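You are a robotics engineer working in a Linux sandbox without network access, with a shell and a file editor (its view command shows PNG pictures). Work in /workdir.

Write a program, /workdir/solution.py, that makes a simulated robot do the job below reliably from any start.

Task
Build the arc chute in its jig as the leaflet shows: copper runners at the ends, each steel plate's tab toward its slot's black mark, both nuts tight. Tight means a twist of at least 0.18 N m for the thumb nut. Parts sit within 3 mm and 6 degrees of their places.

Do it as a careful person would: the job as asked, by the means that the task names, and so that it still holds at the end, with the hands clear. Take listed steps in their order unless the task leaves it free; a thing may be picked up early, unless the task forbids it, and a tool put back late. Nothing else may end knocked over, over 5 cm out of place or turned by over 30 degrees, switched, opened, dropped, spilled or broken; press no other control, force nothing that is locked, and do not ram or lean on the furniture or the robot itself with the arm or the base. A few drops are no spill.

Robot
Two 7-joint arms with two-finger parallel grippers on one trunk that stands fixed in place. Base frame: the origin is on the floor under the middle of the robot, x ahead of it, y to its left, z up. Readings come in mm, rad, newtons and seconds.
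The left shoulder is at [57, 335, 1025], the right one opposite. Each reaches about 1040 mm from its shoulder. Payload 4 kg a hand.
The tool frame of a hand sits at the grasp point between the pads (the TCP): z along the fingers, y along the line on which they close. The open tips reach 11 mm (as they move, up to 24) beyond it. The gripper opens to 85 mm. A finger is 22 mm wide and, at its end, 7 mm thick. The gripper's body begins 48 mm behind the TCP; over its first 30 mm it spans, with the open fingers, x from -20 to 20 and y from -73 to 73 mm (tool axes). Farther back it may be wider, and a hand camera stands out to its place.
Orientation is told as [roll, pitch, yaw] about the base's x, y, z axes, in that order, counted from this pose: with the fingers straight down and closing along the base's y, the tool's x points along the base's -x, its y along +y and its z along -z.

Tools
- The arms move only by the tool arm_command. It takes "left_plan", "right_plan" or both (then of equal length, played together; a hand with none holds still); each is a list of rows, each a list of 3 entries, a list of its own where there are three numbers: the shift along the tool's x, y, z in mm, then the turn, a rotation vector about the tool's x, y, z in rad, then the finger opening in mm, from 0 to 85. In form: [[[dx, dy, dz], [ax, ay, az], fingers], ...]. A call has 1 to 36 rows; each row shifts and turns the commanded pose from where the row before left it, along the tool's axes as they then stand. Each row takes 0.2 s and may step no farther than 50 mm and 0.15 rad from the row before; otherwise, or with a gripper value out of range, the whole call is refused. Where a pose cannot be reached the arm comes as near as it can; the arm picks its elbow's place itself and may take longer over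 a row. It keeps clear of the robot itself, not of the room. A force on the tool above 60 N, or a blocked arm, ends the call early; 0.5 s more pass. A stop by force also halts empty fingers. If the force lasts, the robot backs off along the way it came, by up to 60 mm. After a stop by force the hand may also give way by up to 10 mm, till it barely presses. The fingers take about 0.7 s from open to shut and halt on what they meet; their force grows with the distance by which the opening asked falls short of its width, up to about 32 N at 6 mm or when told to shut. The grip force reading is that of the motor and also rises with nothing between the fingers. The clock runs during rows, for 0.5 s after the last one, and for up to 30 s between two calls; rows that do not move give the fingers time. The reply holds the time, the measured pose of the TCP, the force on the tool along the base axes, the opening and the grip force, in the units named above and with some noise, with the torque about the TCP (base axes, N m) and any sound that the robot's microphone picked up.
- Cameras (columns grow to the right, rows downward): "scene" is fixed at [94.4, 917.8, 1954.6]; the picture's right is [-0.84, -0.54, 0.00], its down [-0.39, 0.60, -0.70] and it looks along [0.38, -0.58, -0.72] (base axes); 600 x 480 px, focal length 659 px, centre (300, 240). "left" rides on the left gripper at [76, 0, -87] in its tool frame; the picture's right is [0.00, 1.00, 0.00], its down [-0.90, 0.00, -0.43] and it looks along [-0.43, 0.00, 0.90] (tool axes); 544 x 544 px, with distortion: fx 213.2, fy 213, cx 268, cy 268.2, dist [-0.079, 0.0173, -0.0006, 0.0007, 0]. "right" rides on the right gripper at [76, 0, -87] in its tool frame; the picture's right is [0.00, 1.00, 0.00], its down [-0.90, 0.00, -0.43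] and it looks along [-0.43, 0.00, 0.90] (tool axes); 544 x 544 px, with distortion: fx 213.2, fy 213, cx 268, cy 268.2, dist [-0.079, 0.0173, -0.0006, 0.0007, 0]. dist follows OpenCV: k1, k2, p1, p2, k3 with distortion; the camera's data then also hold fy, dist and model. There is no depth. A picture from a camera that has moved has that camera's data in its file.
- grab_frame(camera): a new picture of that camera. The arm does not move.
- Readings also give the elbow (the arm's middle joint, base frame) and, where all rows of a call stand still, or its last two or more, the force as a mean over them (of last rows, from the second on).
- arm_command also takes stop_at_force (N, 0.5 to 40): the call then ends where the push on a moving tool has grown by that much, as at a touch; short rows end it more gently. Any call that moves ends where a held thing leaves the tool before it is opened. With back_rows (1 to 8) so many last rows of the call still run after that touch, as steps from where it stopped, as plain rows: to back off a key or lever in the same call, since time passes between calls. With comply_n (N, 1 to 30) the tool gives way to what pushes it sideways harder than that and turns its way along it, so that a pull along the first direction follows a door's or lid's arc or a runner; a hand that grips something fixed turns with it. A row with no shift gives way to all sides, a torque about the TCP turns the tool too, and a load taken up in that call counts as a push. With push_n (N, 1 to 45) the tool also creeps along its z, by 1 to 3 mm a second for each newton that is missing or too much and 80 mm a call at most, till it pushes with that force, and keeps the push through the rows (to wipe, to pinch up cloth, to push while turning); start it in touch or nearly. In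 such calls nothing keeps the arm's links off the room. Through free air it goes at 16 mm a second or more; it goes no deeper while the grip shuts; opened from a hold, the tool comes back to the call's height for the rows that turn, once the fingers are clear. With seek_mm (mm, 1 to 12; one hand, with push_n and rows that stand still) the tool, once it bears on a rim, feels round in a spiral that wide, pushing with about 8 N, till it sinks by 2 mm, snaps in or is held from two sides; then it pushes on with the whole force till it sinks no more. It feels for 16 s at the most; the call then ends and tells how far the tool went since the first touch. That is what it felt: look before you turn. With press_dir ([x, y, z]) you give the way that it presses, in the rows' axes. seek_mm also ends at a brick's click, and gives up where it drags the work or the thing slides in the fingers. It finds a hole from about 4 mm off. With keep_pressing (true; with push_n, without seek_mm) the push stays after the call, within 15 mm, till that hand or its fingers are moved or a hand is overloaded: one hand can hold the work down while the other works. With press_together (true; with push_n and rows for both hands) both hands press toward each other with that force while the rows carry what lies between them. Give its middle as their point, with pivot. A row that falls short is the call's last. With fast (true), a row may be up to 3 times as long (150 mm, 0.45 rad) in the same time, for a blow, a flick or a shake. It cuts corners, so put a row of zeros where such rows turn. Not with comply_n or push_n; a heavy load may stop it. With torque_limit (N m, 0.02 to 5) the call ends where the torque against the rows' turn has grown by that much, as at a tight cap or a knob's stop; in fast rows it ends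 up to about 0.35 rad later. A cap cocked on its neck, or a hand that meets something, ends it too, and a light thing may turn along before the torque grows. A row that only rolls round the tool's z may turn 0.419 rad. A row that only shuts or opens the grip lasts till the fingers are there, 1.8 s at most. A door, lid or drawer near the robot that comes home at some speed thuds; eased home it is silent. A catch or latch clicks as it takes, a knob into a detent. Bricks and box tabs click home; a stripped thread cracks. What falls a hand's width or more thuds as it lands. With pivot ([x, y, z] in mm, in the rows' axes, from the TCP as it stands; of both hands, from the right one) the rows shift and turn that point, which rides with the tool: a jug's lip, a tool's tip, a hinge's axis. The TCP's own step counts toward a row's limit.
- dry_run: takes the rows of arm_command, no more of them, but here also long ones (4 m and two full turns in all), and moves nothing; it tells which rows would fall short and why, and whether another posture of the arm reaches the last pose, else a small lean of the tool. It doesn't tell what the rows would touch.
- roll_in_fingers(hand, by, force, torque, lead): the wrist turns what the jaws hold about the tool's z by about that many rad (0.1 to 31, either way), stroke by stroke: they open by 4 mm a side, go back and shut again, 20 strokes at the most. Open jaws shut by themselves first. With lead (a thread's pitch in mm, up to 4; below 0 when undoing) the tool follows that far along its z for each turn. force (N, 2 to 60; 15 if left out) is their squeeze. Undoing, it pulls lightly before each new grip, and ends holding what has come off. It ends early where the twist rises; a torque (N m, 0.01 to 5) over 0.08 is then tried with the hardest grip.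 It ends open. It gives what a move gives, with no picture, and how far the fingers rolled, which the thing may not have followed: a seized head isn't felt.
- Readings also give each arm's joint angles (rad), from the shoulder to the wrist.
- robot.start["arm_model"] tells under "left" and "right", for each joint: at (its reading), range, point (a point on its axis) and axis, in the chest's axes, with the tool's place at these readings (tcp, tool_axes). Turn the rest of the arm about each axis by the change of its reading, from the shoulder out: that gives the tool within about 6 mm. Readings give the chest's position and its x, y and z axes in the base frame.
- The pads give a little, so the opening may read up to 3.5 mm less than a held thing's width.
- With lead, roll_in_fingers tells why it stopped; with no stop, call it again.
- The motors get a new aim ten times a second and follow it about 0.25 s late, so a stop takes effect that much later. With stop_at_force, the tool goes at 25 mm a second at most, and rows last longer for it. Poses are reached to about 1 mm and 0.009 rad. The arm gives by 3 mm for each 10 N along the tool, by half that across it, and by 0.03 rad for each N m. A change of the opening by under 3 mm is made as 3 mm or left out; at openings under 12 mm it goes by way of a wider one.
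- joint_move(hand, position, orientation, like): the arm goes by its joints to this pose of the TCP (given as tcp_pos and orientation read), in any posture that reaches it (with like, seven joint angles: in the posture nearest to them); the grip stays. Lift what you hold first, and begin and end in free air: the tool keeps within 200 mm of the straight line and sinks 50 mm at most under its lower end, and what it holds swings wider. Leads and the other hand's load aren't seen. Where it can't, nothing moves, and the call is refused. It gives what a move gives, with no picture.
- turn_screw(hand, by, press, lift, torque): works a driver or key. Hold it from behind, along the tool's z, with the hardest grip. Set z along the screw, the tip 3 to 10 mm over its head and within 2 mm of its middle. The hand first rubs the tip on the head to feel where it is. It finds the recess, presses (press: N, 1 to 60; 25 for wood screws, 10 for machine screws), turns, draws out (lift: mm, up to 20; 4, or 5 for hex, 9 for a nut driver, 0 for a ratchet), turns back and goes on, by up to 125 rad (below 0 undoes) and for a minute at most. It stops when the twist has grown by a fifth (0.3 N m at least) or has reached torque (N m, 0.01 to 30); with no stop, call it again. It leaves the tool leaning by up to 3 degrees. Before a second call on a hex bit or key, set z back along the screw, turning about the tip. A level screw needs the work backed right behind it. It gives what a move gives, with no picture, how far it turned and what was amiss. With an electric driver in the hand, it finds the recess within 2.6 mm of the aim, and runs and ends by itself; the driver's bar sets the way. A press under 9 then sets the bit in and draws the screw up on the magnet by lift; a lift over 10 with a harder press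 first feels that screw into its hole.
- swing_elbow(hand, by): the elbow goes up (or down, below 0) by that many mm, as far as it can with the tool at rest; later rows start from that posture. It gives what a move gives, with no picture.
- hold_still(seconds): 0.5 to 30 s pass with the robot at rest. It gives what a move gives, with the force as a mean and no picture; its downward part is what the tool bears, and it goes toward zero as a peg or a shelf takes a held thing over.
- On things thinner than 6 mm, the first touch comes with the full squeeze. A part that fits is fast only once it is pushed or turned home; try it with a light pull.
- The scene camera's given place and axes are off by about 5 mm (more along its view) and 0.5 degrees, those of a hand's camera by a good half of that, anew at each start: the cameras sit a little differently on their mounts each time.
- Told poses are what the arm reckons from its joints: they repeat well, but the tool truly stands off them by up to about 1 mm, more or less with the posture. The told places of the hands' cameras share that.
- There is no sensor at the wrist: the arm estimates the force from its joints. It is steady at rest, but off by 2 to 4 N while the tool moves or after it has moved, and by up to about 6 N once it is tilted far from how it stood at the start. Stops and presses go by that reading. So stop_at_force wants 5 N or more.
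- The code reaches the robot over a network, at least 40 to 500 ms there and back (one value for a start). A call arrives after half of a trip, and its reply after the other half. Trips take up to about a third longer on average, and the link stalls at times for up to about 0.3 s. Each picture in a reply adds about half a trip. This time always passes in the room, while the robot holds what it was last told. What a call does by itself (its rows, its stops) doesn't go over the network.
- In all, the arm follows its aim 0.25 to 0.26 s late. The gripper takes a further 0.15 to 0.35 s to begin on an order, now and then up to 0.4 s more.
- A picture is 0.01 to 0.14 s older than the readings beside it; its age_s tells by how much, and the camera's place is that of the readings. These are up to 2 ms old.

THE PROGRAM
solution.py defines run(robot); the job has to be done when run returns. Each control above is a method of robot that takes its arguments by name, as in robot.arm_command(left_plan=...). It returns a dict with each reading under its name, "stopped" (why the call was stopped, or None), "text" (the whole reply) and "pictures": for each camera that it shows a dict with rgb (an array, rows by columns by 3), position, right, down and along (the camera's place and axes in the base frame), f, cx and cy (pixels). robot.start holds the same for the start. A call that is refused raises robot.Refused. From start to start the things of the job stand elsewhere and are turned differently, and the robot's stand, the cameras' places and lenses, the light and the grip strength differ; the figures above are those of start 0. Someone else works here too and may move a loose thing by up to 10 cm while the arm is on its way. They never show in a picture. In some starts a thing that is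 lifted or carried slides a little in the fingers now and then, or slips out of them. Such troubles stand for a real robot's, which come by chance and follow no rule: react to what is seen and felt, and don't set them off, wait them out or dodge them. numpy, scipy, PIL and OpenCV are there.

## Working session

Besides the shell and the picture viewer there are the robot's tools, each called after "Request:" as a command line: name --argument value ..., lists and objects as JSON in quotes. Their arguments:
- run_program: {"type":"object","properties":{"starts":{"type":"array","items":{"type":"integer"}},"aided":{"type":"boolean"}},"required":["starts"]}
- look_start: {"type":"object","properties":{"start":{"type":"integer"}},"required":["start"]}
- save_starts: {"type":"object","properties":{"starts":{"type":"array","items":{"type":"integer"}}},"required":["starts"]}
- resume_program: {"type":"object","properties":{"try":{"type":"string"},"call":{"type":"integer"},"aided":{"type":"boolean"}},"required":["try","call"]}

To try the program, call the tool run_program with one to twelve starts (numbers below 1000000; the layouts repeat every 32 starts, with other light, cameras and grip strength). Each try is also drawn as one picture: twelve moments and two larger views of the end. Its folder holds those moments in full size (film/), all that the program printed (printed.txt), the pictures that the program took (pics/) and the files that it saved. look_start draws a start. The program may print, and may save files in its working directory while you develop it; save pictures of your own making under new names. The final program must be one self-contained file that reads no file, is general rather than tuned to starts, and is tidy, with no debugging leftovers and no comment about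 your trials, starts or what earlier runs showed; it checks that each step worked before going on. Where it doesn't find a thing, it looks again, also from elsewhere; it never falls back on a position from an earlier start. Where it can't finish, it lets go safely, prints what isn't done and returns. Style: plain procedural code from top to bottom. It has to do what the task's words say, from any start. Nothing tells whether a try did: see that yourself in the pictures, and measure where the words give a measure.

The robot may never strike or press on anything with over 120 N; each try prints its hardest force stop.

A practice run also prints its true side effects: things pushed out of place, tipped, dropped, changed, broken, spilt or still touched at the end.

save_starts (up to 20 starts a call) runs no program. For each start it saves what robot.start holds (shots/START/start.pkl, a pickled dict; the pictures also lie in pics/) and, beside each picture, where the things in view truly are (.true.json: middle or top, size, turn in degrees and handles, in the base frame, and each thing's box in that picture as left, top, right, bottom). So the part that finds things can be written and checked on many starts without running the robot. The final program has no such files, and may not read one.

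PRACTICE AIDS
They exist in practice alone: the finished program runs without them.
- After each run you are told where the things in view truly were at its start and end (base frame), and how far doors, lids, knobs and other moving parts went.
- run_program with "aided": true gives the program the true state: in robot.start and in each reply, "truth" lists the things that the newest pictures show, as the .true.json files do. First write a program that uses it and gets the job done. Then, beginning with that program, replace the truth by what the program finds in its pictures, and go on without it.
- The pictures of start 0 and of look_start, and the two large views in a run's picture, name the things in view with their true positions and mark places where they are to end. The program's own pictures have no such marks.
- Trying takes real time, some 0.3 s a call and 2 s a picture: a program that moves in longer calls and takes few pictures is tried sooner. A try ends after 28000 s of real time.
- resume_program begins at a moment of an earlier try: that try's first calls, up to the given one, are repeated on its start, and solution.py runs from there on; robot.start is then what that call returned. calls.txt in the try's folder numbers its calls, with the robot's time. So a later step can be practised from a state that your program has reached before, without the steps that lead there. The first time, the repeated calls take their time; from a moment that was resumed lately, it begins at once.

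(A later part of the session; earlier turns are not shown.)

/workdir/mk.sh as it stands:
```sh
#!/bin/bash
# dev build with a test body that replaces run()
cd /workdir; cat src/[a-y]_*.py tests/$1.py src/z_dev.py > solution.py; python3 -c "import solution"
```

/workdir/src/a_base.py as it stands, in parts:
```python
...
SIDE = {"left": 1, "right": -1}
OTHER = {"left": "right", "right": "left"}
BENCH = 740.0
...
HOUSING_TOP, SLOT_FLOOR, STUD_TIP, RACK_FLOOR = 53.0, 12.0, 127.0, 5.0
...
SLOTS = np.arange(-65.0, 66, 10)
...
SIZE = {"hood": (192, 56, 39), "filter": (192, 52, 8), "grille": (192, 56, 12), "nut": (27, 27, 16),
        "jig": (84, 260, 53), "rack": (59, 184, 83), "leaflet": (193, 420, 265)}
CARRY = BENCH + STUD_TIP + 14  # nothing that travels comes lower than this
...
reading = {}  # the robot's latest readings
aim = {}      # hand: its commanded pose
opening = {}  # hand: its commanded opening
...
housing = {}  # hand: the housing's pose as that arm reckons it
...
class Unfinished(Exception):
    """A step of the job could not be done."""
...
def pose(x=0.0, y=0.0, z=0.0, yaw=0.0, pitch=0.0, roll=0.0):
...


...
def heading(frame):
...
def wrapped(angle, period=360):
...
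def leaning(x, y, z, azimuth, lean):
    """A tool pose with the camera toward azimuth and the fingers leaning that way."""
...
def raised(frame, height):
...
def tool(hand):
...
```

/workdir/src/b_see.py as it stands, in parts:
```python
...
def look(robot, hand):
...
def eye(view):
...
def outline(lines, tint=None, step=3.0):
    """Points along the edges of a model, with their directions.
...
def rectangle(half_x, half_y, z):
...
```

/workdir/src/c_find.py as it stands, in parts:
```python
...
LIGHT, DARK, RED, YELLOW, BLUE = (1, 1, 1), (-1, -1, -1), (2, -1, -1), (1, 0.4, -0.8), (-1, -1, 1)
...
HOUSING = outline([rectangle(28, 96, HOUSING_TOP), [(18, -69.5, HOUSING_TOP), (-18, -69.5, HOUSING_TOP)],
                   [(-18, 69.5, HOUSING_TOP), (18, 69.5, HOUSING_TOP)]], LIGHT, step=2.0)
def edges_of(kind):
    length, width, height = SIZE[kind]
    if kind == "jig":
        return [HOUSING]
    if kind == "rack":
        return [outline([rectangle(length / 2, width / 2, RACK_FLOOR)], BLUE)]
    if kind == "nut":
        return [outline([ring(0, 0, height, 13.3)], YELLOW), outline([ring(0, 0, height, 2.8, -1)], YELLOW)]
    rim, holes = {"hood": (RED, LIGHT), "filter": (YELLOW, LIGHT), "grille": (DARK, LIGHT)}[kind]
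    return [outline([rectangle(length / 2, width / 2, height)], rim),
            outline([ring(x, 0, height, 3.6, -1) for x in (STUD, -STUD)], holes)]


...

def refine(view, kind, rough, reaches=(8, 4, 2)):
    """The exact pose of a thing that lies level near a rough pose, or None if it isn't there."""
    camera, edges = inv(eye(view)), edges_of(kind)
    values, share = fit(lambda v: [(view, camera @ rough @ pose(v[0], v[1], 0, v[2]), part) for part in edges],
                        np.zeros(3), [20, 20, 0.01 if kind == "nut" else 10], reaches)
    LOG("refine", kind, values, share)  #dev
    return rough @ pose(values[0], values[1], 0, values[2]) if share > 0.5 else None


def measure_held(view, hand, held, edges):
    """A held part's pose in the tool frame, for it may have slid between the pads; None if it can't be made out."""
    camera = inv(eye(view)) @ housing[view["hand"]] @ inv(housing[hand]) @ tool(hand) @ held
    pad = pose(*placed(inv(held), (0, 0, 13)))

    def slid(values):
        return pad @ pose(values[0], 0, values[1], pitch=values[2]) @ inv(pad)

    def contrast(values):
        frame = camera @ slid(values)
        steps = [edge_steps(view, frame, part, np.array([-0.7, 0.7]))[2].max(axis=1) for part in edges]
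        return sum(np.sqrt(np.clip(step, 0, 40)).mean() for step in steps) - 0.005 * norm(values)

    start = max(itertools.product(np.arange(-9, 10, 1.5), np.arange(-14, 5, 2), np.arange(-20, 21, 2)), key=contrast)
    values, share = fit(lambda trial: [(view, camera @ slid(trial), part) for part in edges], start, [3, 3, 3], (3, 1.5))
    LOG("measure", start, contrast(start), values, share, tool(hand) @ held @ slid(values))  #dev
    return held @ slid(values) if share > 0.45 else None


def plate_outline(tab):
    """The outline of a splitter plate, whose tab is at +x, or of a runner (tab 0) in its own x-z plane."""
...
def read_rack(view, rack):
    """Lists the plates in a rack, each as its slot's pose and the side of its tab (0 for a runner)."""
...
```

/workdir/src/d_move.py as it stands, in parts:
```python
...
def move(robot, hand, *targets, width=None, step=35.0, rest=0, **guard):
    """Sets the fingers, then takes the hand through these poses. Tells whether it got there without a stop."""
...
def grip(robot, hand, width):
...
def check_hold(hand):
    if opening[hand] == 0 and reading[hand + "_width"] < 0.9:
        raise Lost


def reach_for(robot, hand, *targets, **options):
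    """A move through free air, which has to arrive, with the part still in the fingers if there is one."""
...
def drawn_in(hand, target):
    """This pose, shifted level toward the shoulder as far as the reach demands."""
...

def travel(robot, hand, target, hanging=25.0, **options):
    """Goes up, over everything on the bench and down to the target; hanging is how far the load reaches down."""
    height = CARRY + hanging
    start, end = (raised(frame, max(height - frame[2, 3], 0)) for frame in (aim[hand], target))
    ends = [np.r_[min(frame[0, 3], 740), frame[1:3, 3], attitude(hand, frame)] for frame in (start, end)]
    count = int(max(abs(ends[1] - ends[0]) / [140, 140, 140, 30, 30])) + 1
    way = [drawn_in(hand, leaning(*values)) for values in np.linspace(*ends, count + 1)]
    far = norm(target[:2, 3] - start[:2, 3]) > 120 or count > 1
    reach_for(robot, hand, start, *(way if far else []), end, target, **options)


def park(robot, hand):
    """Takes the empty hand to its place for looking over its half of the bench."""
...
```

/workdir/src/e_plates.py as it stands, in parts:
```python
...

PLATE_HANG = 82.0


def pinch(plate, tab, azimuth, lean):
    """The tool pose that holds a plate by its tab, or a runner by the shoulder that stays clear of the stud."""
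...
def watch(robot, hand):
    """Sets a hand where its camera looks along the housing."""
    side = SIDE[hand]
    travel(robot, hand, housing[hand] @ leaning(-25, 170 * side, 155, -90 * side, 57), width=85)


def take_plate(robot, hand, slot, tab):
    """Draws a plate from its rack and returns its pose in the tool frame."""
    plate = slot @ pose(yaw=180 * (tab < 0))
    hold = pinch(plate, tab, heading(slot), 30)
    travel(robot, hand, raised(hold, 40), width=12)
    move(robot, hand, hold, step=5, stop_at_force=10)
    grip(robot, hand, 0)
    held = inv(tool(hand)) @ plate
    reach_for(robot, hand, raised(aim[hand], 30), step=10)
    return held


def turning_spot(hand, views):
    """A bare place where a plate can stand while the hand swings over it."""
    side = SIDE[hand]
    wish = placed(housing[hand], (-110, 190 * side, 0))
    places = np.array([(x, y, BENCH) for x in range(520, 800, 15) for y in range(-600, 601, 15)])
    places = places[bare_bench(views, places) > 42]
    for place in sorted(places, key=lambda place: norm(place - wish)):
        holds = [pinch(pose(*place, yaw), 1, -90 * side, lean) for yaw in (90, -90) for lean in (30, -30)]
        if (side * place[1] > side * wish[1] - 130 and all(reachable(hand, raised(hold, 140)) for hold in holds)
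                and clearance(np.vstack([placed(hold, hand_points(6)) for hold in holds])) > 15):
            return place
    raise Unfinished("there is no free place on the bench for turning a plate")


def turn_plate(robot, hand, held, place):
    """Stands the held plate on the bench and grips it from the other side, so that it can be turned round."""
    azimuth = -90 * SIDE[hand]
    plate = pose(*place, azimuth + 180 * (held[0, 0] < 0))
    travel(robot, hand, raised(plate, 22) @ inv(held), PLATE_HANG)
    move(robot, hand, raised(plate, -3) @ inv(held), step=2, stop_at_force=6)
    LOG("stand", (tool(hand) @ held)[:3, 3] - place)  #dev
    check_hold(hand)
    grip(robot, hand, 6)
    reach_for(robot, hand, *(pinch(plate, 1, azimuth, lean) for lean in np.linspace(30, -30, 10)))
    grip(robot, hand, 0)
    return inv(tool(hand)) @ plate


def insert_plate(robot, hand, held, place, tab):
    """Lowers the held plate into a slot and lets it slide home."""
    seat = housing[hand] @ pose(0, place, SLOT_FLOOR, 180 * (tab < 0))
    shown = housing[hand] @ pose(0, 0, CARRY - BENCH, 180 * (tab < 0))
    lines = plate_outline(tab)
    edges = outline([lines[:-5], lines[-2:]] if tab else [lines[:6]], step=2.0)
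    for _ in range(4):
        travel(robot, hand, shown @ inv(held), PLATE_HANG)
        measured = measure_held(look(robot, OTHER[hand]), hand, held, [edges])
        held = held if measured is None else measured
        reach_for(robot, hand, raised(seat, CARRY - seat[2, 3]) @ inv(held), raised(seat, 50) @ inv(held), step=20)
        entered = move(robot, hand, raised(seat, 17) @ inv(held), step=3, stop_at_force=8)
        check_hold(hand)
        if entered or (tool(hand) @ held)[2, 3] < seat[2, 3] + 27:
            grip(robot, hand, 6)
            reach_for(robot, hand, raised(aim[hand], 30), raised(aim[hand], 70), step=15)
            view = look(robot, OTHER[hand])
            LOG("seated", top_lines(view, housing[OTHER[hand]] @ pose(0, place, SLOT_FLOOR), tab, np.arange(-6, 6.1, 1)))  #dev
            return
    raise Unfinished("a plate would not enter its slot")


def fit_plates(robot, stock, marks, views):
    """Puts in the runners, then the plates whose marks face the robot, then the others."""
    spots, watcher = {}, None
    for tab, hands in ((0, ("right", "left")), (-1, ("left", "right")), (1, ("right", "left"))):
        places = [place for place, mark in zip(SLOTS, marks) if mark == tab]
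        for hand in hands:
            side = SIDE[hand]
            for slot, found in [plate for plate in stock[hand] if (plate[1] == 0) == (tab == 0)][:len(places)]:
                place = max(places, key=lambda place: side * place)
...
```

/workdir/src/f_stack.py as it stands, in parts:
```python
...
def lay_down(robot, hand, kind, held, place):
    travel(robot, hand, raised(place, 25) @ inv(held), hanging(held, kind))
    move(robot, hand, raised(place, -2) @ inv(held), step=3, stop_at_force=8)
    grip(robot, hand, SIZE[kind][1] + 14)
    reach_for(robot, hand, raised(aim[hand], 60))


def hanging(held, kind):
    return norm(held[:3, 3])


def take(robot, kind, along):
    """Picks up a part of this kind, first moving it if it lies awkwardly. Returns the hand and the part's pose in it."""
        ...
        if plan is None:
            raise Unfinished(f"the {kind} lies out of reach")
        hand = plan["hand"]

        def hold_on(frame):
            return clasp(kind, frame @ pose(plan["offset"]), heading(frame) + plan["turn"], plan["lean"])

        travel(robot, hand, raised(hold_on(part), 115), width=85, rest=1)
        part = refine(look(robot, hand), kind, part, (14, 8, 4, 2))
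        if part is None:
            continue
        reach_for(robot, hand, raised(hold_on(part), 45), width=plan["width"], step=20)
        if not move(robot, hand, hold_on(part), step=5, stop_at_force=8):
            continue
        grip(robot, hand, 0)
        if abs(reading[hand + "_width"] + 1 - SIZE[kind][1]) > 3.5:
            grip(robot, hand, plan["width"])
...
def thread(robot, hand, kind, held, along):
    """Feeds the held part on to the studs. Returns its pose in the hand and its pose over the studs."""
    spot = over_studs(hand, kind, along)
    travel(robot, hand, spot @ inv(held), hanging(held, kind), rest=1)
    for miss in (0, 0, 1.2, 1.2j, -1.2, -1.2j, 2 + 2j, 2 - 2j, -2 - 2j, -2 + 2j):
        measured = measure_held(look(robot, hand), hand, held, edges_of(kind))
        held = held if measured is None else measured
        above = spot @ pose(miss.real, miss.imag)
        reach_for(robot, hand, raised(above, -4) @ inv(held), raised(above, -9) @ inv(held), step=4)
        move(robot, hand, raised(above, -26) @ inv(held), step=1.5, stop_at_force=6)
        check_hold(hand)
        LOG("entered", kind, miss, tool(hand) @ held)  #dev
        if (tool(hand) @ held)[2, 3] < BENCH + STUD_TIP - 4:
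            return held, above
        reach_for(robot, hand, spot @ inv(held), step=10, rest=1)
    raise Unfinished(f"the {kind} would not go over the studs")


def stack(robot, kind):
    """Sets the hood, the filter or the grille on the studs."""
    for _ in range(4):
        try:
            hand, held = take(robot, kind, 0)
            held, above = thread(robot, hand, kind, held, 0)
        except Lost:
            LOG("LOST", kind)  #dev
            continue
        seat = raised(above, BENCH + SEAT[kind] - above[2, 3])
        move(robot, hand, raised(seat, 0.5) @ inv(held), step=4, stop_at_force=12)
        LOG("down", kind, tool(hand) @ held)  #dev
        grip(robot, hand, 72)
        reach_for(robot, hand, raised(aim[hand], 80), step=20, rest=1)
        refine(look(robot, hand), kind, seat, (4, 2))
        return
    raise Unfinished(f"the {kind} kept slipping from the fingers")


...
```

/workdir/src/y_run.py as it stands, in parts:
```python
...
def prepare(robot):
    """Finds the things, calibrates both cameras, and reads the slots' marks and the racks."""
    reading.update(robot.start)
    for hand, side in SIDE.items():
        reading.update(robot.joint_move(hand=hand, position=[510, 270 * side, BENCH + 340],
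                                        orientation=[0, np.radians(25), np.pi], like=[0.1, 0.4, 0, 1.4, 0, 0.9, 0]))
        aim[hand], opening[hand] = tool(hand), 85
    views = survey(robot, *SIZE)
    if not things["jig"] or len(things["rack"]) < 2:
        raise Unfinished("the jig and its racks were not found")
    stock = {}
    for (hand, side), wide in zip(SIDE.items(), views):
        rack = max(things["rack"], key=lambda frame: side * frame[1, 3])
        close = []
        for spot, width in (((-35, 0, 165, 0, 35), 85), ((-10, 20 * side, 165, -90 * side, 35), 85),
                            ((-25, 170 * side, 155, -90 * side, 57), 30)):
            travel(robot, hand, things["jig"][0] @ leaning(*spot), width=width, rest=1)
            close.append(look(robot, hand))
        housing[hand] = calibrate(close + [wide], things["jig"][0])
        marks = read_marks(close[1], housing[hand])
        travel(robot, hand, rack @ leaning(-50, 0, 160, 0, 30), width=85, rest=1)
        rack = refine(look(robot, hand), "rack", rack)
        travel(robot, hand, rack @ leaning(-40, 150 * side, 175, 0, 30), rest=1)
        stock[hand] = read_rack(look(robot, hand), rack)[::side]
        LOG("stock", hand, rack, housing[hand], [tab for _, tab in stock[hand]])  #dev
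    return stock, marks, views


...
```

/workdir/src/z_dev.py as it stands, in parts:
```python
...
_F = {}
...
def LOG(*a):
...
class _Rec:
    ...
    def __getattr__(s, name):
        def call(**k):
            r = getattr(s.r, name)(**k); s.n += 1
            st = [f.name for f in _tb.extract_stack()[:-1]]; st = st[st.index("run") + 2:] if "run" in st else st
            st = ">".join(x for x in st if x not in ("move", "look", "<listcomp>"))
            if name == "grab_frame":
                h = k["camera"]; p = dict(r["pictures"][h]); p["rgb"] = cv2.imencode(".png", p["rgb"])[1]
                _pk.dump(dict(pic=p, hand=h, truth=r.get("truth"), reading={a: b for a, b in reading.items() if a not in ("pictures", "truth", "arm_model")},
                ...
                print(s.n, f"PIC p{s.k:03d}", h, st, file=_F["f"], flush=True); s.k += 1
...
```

```bash
cd /workdir; cp -r src src_v1; python3 - <<'E'
import re
def sub(f,a,b):
    s=open(f).read(); assert a in s,(f,a); open(f,'w').write(s.replace(a,b))
f='src/c_find.py'
sub(f,'''    if kind == "jig":
        return [HOUSING]
    if kind == "rack":
        return [outline([rectangle(length / 2, width / 2, RACK_FLOOR)], BLUE)]
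''','')
sub(f,'''def refine(view, kind, rough, reaches=(8, 4, 2)):''','''def rack_edges(side):
    """A rack's front edge and the foot of its outer end, which the plates leave in view."""
    x, y = SIZE["rack"][0] / 2, SIZE["rack"][1] / 2
    return [outline([[(-x, y, RACK_FLOOR), (-x, -y, RACK_FLOOR)], [(x * side, y * side, 0), (-x * side, y * side, 0)]], BLUE)]


def refine(view, edges, rough, reaches=(14, 8, 4, 2)):''')
sub(f,'''    camera, edges = inv(eye(view)), edges_of(kind)
''','''    camera = inv(eye(view))
''')
sub(f,'''[20, 20, 0.01 if kind == "nut" else 10], reaches)
    LOG("refine", kind, values, share)''','''[20, 20, 5], reaches)
    LOG("refine", values, share)''')
f='src/d_move.py'
sub(f,'''def travel(robot, hand, target, hanging=25.0, **options):
    """Goes up, over everything on the bench and down to the target; hanging is how far the load reaches down."""
    height = CARRY + hanging
''','''def travel(robot, hand, target, height=CARRY + 25, lane=740.0, **options):
    """Goes up to this height, across no farther out than the lane, and down to the target."""
''')
sub(f,'min(frame[0, 3], 740)','min(frame[0, 3], lane)')
sub(f,'far = norm(target[:2, 3] - start[:2, 3]) > 120 or count > 1','far = norm(target[:2, 3] - start[:2, 3]) > 30 or count > 1')
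sub(f,'''    if opening[hand] == 0 and reading[hand + "_width"] < 0.9:''','''    if opening[hand] == 0 and (reading[hand + "_width"] < 0.9 or "left the tool" in (reading["stopped"] or "")):''')
f='src/f_stack.py'
sub(f,'hanging(held, kind))','CARRY + norm(held[:3, 3]))')
sub(f,'hanging(held, kind), rest','CARRY + norm(held[:3, 3]), rest')
sub(f,'''def hanging(held, kind):
    return norm(held[:3, 3])


''','')
sub(f,'refine(look(robot, hand), kind, part, (14, 8, 4, 2))','refine(look(robot, hand), edges_of(kind), part)')
sub(f,'refine(look(robot, hand), kind, seat, (4, 2))','refine(look(robot, hand), edges_of(kind), seat, (4, 2))')
f='src/y_run.py'
sub(f,'''        travel(robot, hand, rack @ leaning(-50, 0, 160, 0, 30), width=85, rest=1)
        rack = refine(look(robot, hand), "rack", rack)
        travel(robot, hand, rack @ leaning(-40, 150 * side, 175, 0, 30), rest=1)
        stock[hand] = read_rack(look(robot, hand), rack)[::side]
''','''        travel(robot, hand, rack @ leaning(-30, 150 * side, 165, 0, 30), width=85, rest=1)
        view = look(robot, hand)
        rack = refine(view, rack_edges(side), rack)
        stock[hand] = read_rack(view, rack)[::side]
''')
f='src/e_plates.py'
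s=open(f).read()
s=s[:s.index('def fit_plates')]
s=s.replace('PLATE_HANG = 82.0\n','LANE, LOW = -70.0, 62.0  # plates travel this far in front of the housing\'s middle, their feet this high\n')
s=s.replace('leaning(-25, 170 * side, 155, -90 * side, 57)','leaning(LANE, 170 * side, 130, -90 * side, 57)')
a=s.index('def take_plate');b=s.index('def turning_spot')
s=s[:a]+'''def carry_plate(robot, hand, held, target):
    """Takes the held plate low along the lane in front of the jig and the racks to a pose."""
    travel(robot, hand, target @ inv(held), BENCH + LOW + inv(held)[2, 3], housing[hand][0, 3] + LANE - 10)


def take_plate(robot, hand, plate, tab):
    """Draws a standing plate from its slot and returns its pose in the tool frame."""
    hold = pinch(plate, tab, wrapped(heading(plate), 180), 30)
    travel(robot, hand, raised(hold, 40), width=14)
    move(robot, hand, hold, step=5, stop_at_force=10)
    grip(robot, hand, 0)
    held = inv(tool(hand)) @ plate
    reach_for(robot, hand, raised(aim[hand], 30), step=10)
    return held


'''+s[b:]
s=s.replace('for x in range(520, 800, 15)','for x in range(520, 680, 15)')
s=s.replace('travel(robot, hand, raised(plate, 22) @ inv(held), PLATE_HANG)','carry_plate(robot, hand, held, raised(plate, 22))')
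a=s.index('def insert_plate')
s=s[:a]+'''def insert_plate(robot, hand, held, place, tab):
    """Lowers the held plate into a slot and lets it slide home."""
    seat = housing[hand] @ pose(0, place, SLOT_FLOOR, 180 * (tab < 0))
    lines = plate_outline(tab)
    edges = outline([lines[:-5], lines[-2:]] if tab else [lines[:6]], step=2.0)
    for miss in (0, 1, -1, 0, 2, -2):
        carry_plate(robot, hand, held, housing[hand] @ pose(LANE, 0, LOW, 180 * (tab < 0)))
        measured = measure_held(look(robot, OTHER[hand]), hand, held, [edges])
        held = held if measured is None else measured
        over = pose(0, miss, LOW - SLOT_FLOOR) @ seat
        reach_for(robot, hand, pose(LANE) @ over @ inv(held), over @ inv(held), step=25)
        entered = move(robot, hand, raised(over, SLOT_FLOOR + 17 - LOW) @ inv(held), step=3, stop_at_force=8)
        check_hold(hand)
        if entered or (tool(hand) @ held)[2, 3] < seat[2, 3] + 27:
            grip(robot, hand, 6)
            reach_for(robot, hand, raised(aim[hand], 30), raised(aim[hand], 60), step=15)
            return
    raise Unfinished("a plate would not enter its slot")


'''
open(f,'w').write(s)
f='src/z_dev.py'
sub(f,'''            r = getattr(s.r, name)(**k); s.n += 1
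''','''            if name == "arm_command" and _F.get("drop") is not None:
                key = "left_plan" if "left_plan" in k else "right_plan"; rows = k[key]
                if rows[-1][2] == 0 and reading[key[:-5] + "_width"] < 4 and "stop_at_force" not in k:
                    for i, row in enumerate(rows):
                        _F["drop"] -= norm(row[0])
                        if _F["drop"] < 0:
                            rows = (rows + [[[0, 0, 0], [0, 0, 0], 0.0]] * 4)[:i + 4]
                            k[key] = rows[:i] + [[a, b, 5.5] for a, b, _ in rows[i:]] + [[[0, 0, 0], [0, 0, 0], 0.0]] * 3
                            _F["drop"] = None; LOG("SABOTAGE"); break
            r = getattr(s.r, name)(**k); s.n += 1
''')
E
cat > tests/drops.py <<'E'

def run(robot):
    stock, marks, views = prepare(robot)
    rng = np.random.default_rng(int(robot.start["pictures"]["scene"]["rgb"].sum()))
    for hand, side in SIDE.items():
        watch(robot, OTHER[hand])
        places = list(SLOTS[::-side][1:])
        first = int(rng.integers(0, 4))
        for n, (slot, tab) in enumerate(stock[hand][:first + 2]):
            want = tab and int(rng.choice([1, -1]))
            _F["drop"] = None if n < first else rng.uniform(5, 130) if n == first else rng.uniform(100, 420)
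            try:
                held = take_plate(robot, hand, slot, tab)
                if want != tab:
                    held = turn_plate(robot, hand, held, turning_spot(hand, views))
                insert_plate(robot, hand, held, places.pop(0) if tab else 65 * side, want)
                look(robot, OTHER[hand])
                grip(robot, hand, 70)
                look(robot, hand)
            except Lost:
                _F["drop"] = None
                LOG("LOST", tab, tool(hand))
                x, y = tool(hand)[:2, 3]
                x = (x + 690) / 2
                reach_for(robot, hand, raised(aim[hand], 40), width=8)
                park(robot, OTHER[hand])
                for dx, dy, lean in ((-30, -130, 25), (-30, 0, 25), (-30, 130, 25), (-130, 0, 45), (70, 0, 25)):
                    travel(robot, hand, drawn_in(hand, leaning(x + dx, y + dy, BENCH + 166, 0, lean)), width=85, rest=1)
                    look(robot, hand)
                watch(robot, OTHER[hand]) if side * y > 200 else (park(robot, hand), watch(robot, OTHER[hand]))
        park(robot, hand)
E
./mk.sh drops
```

```text
(no output)
```

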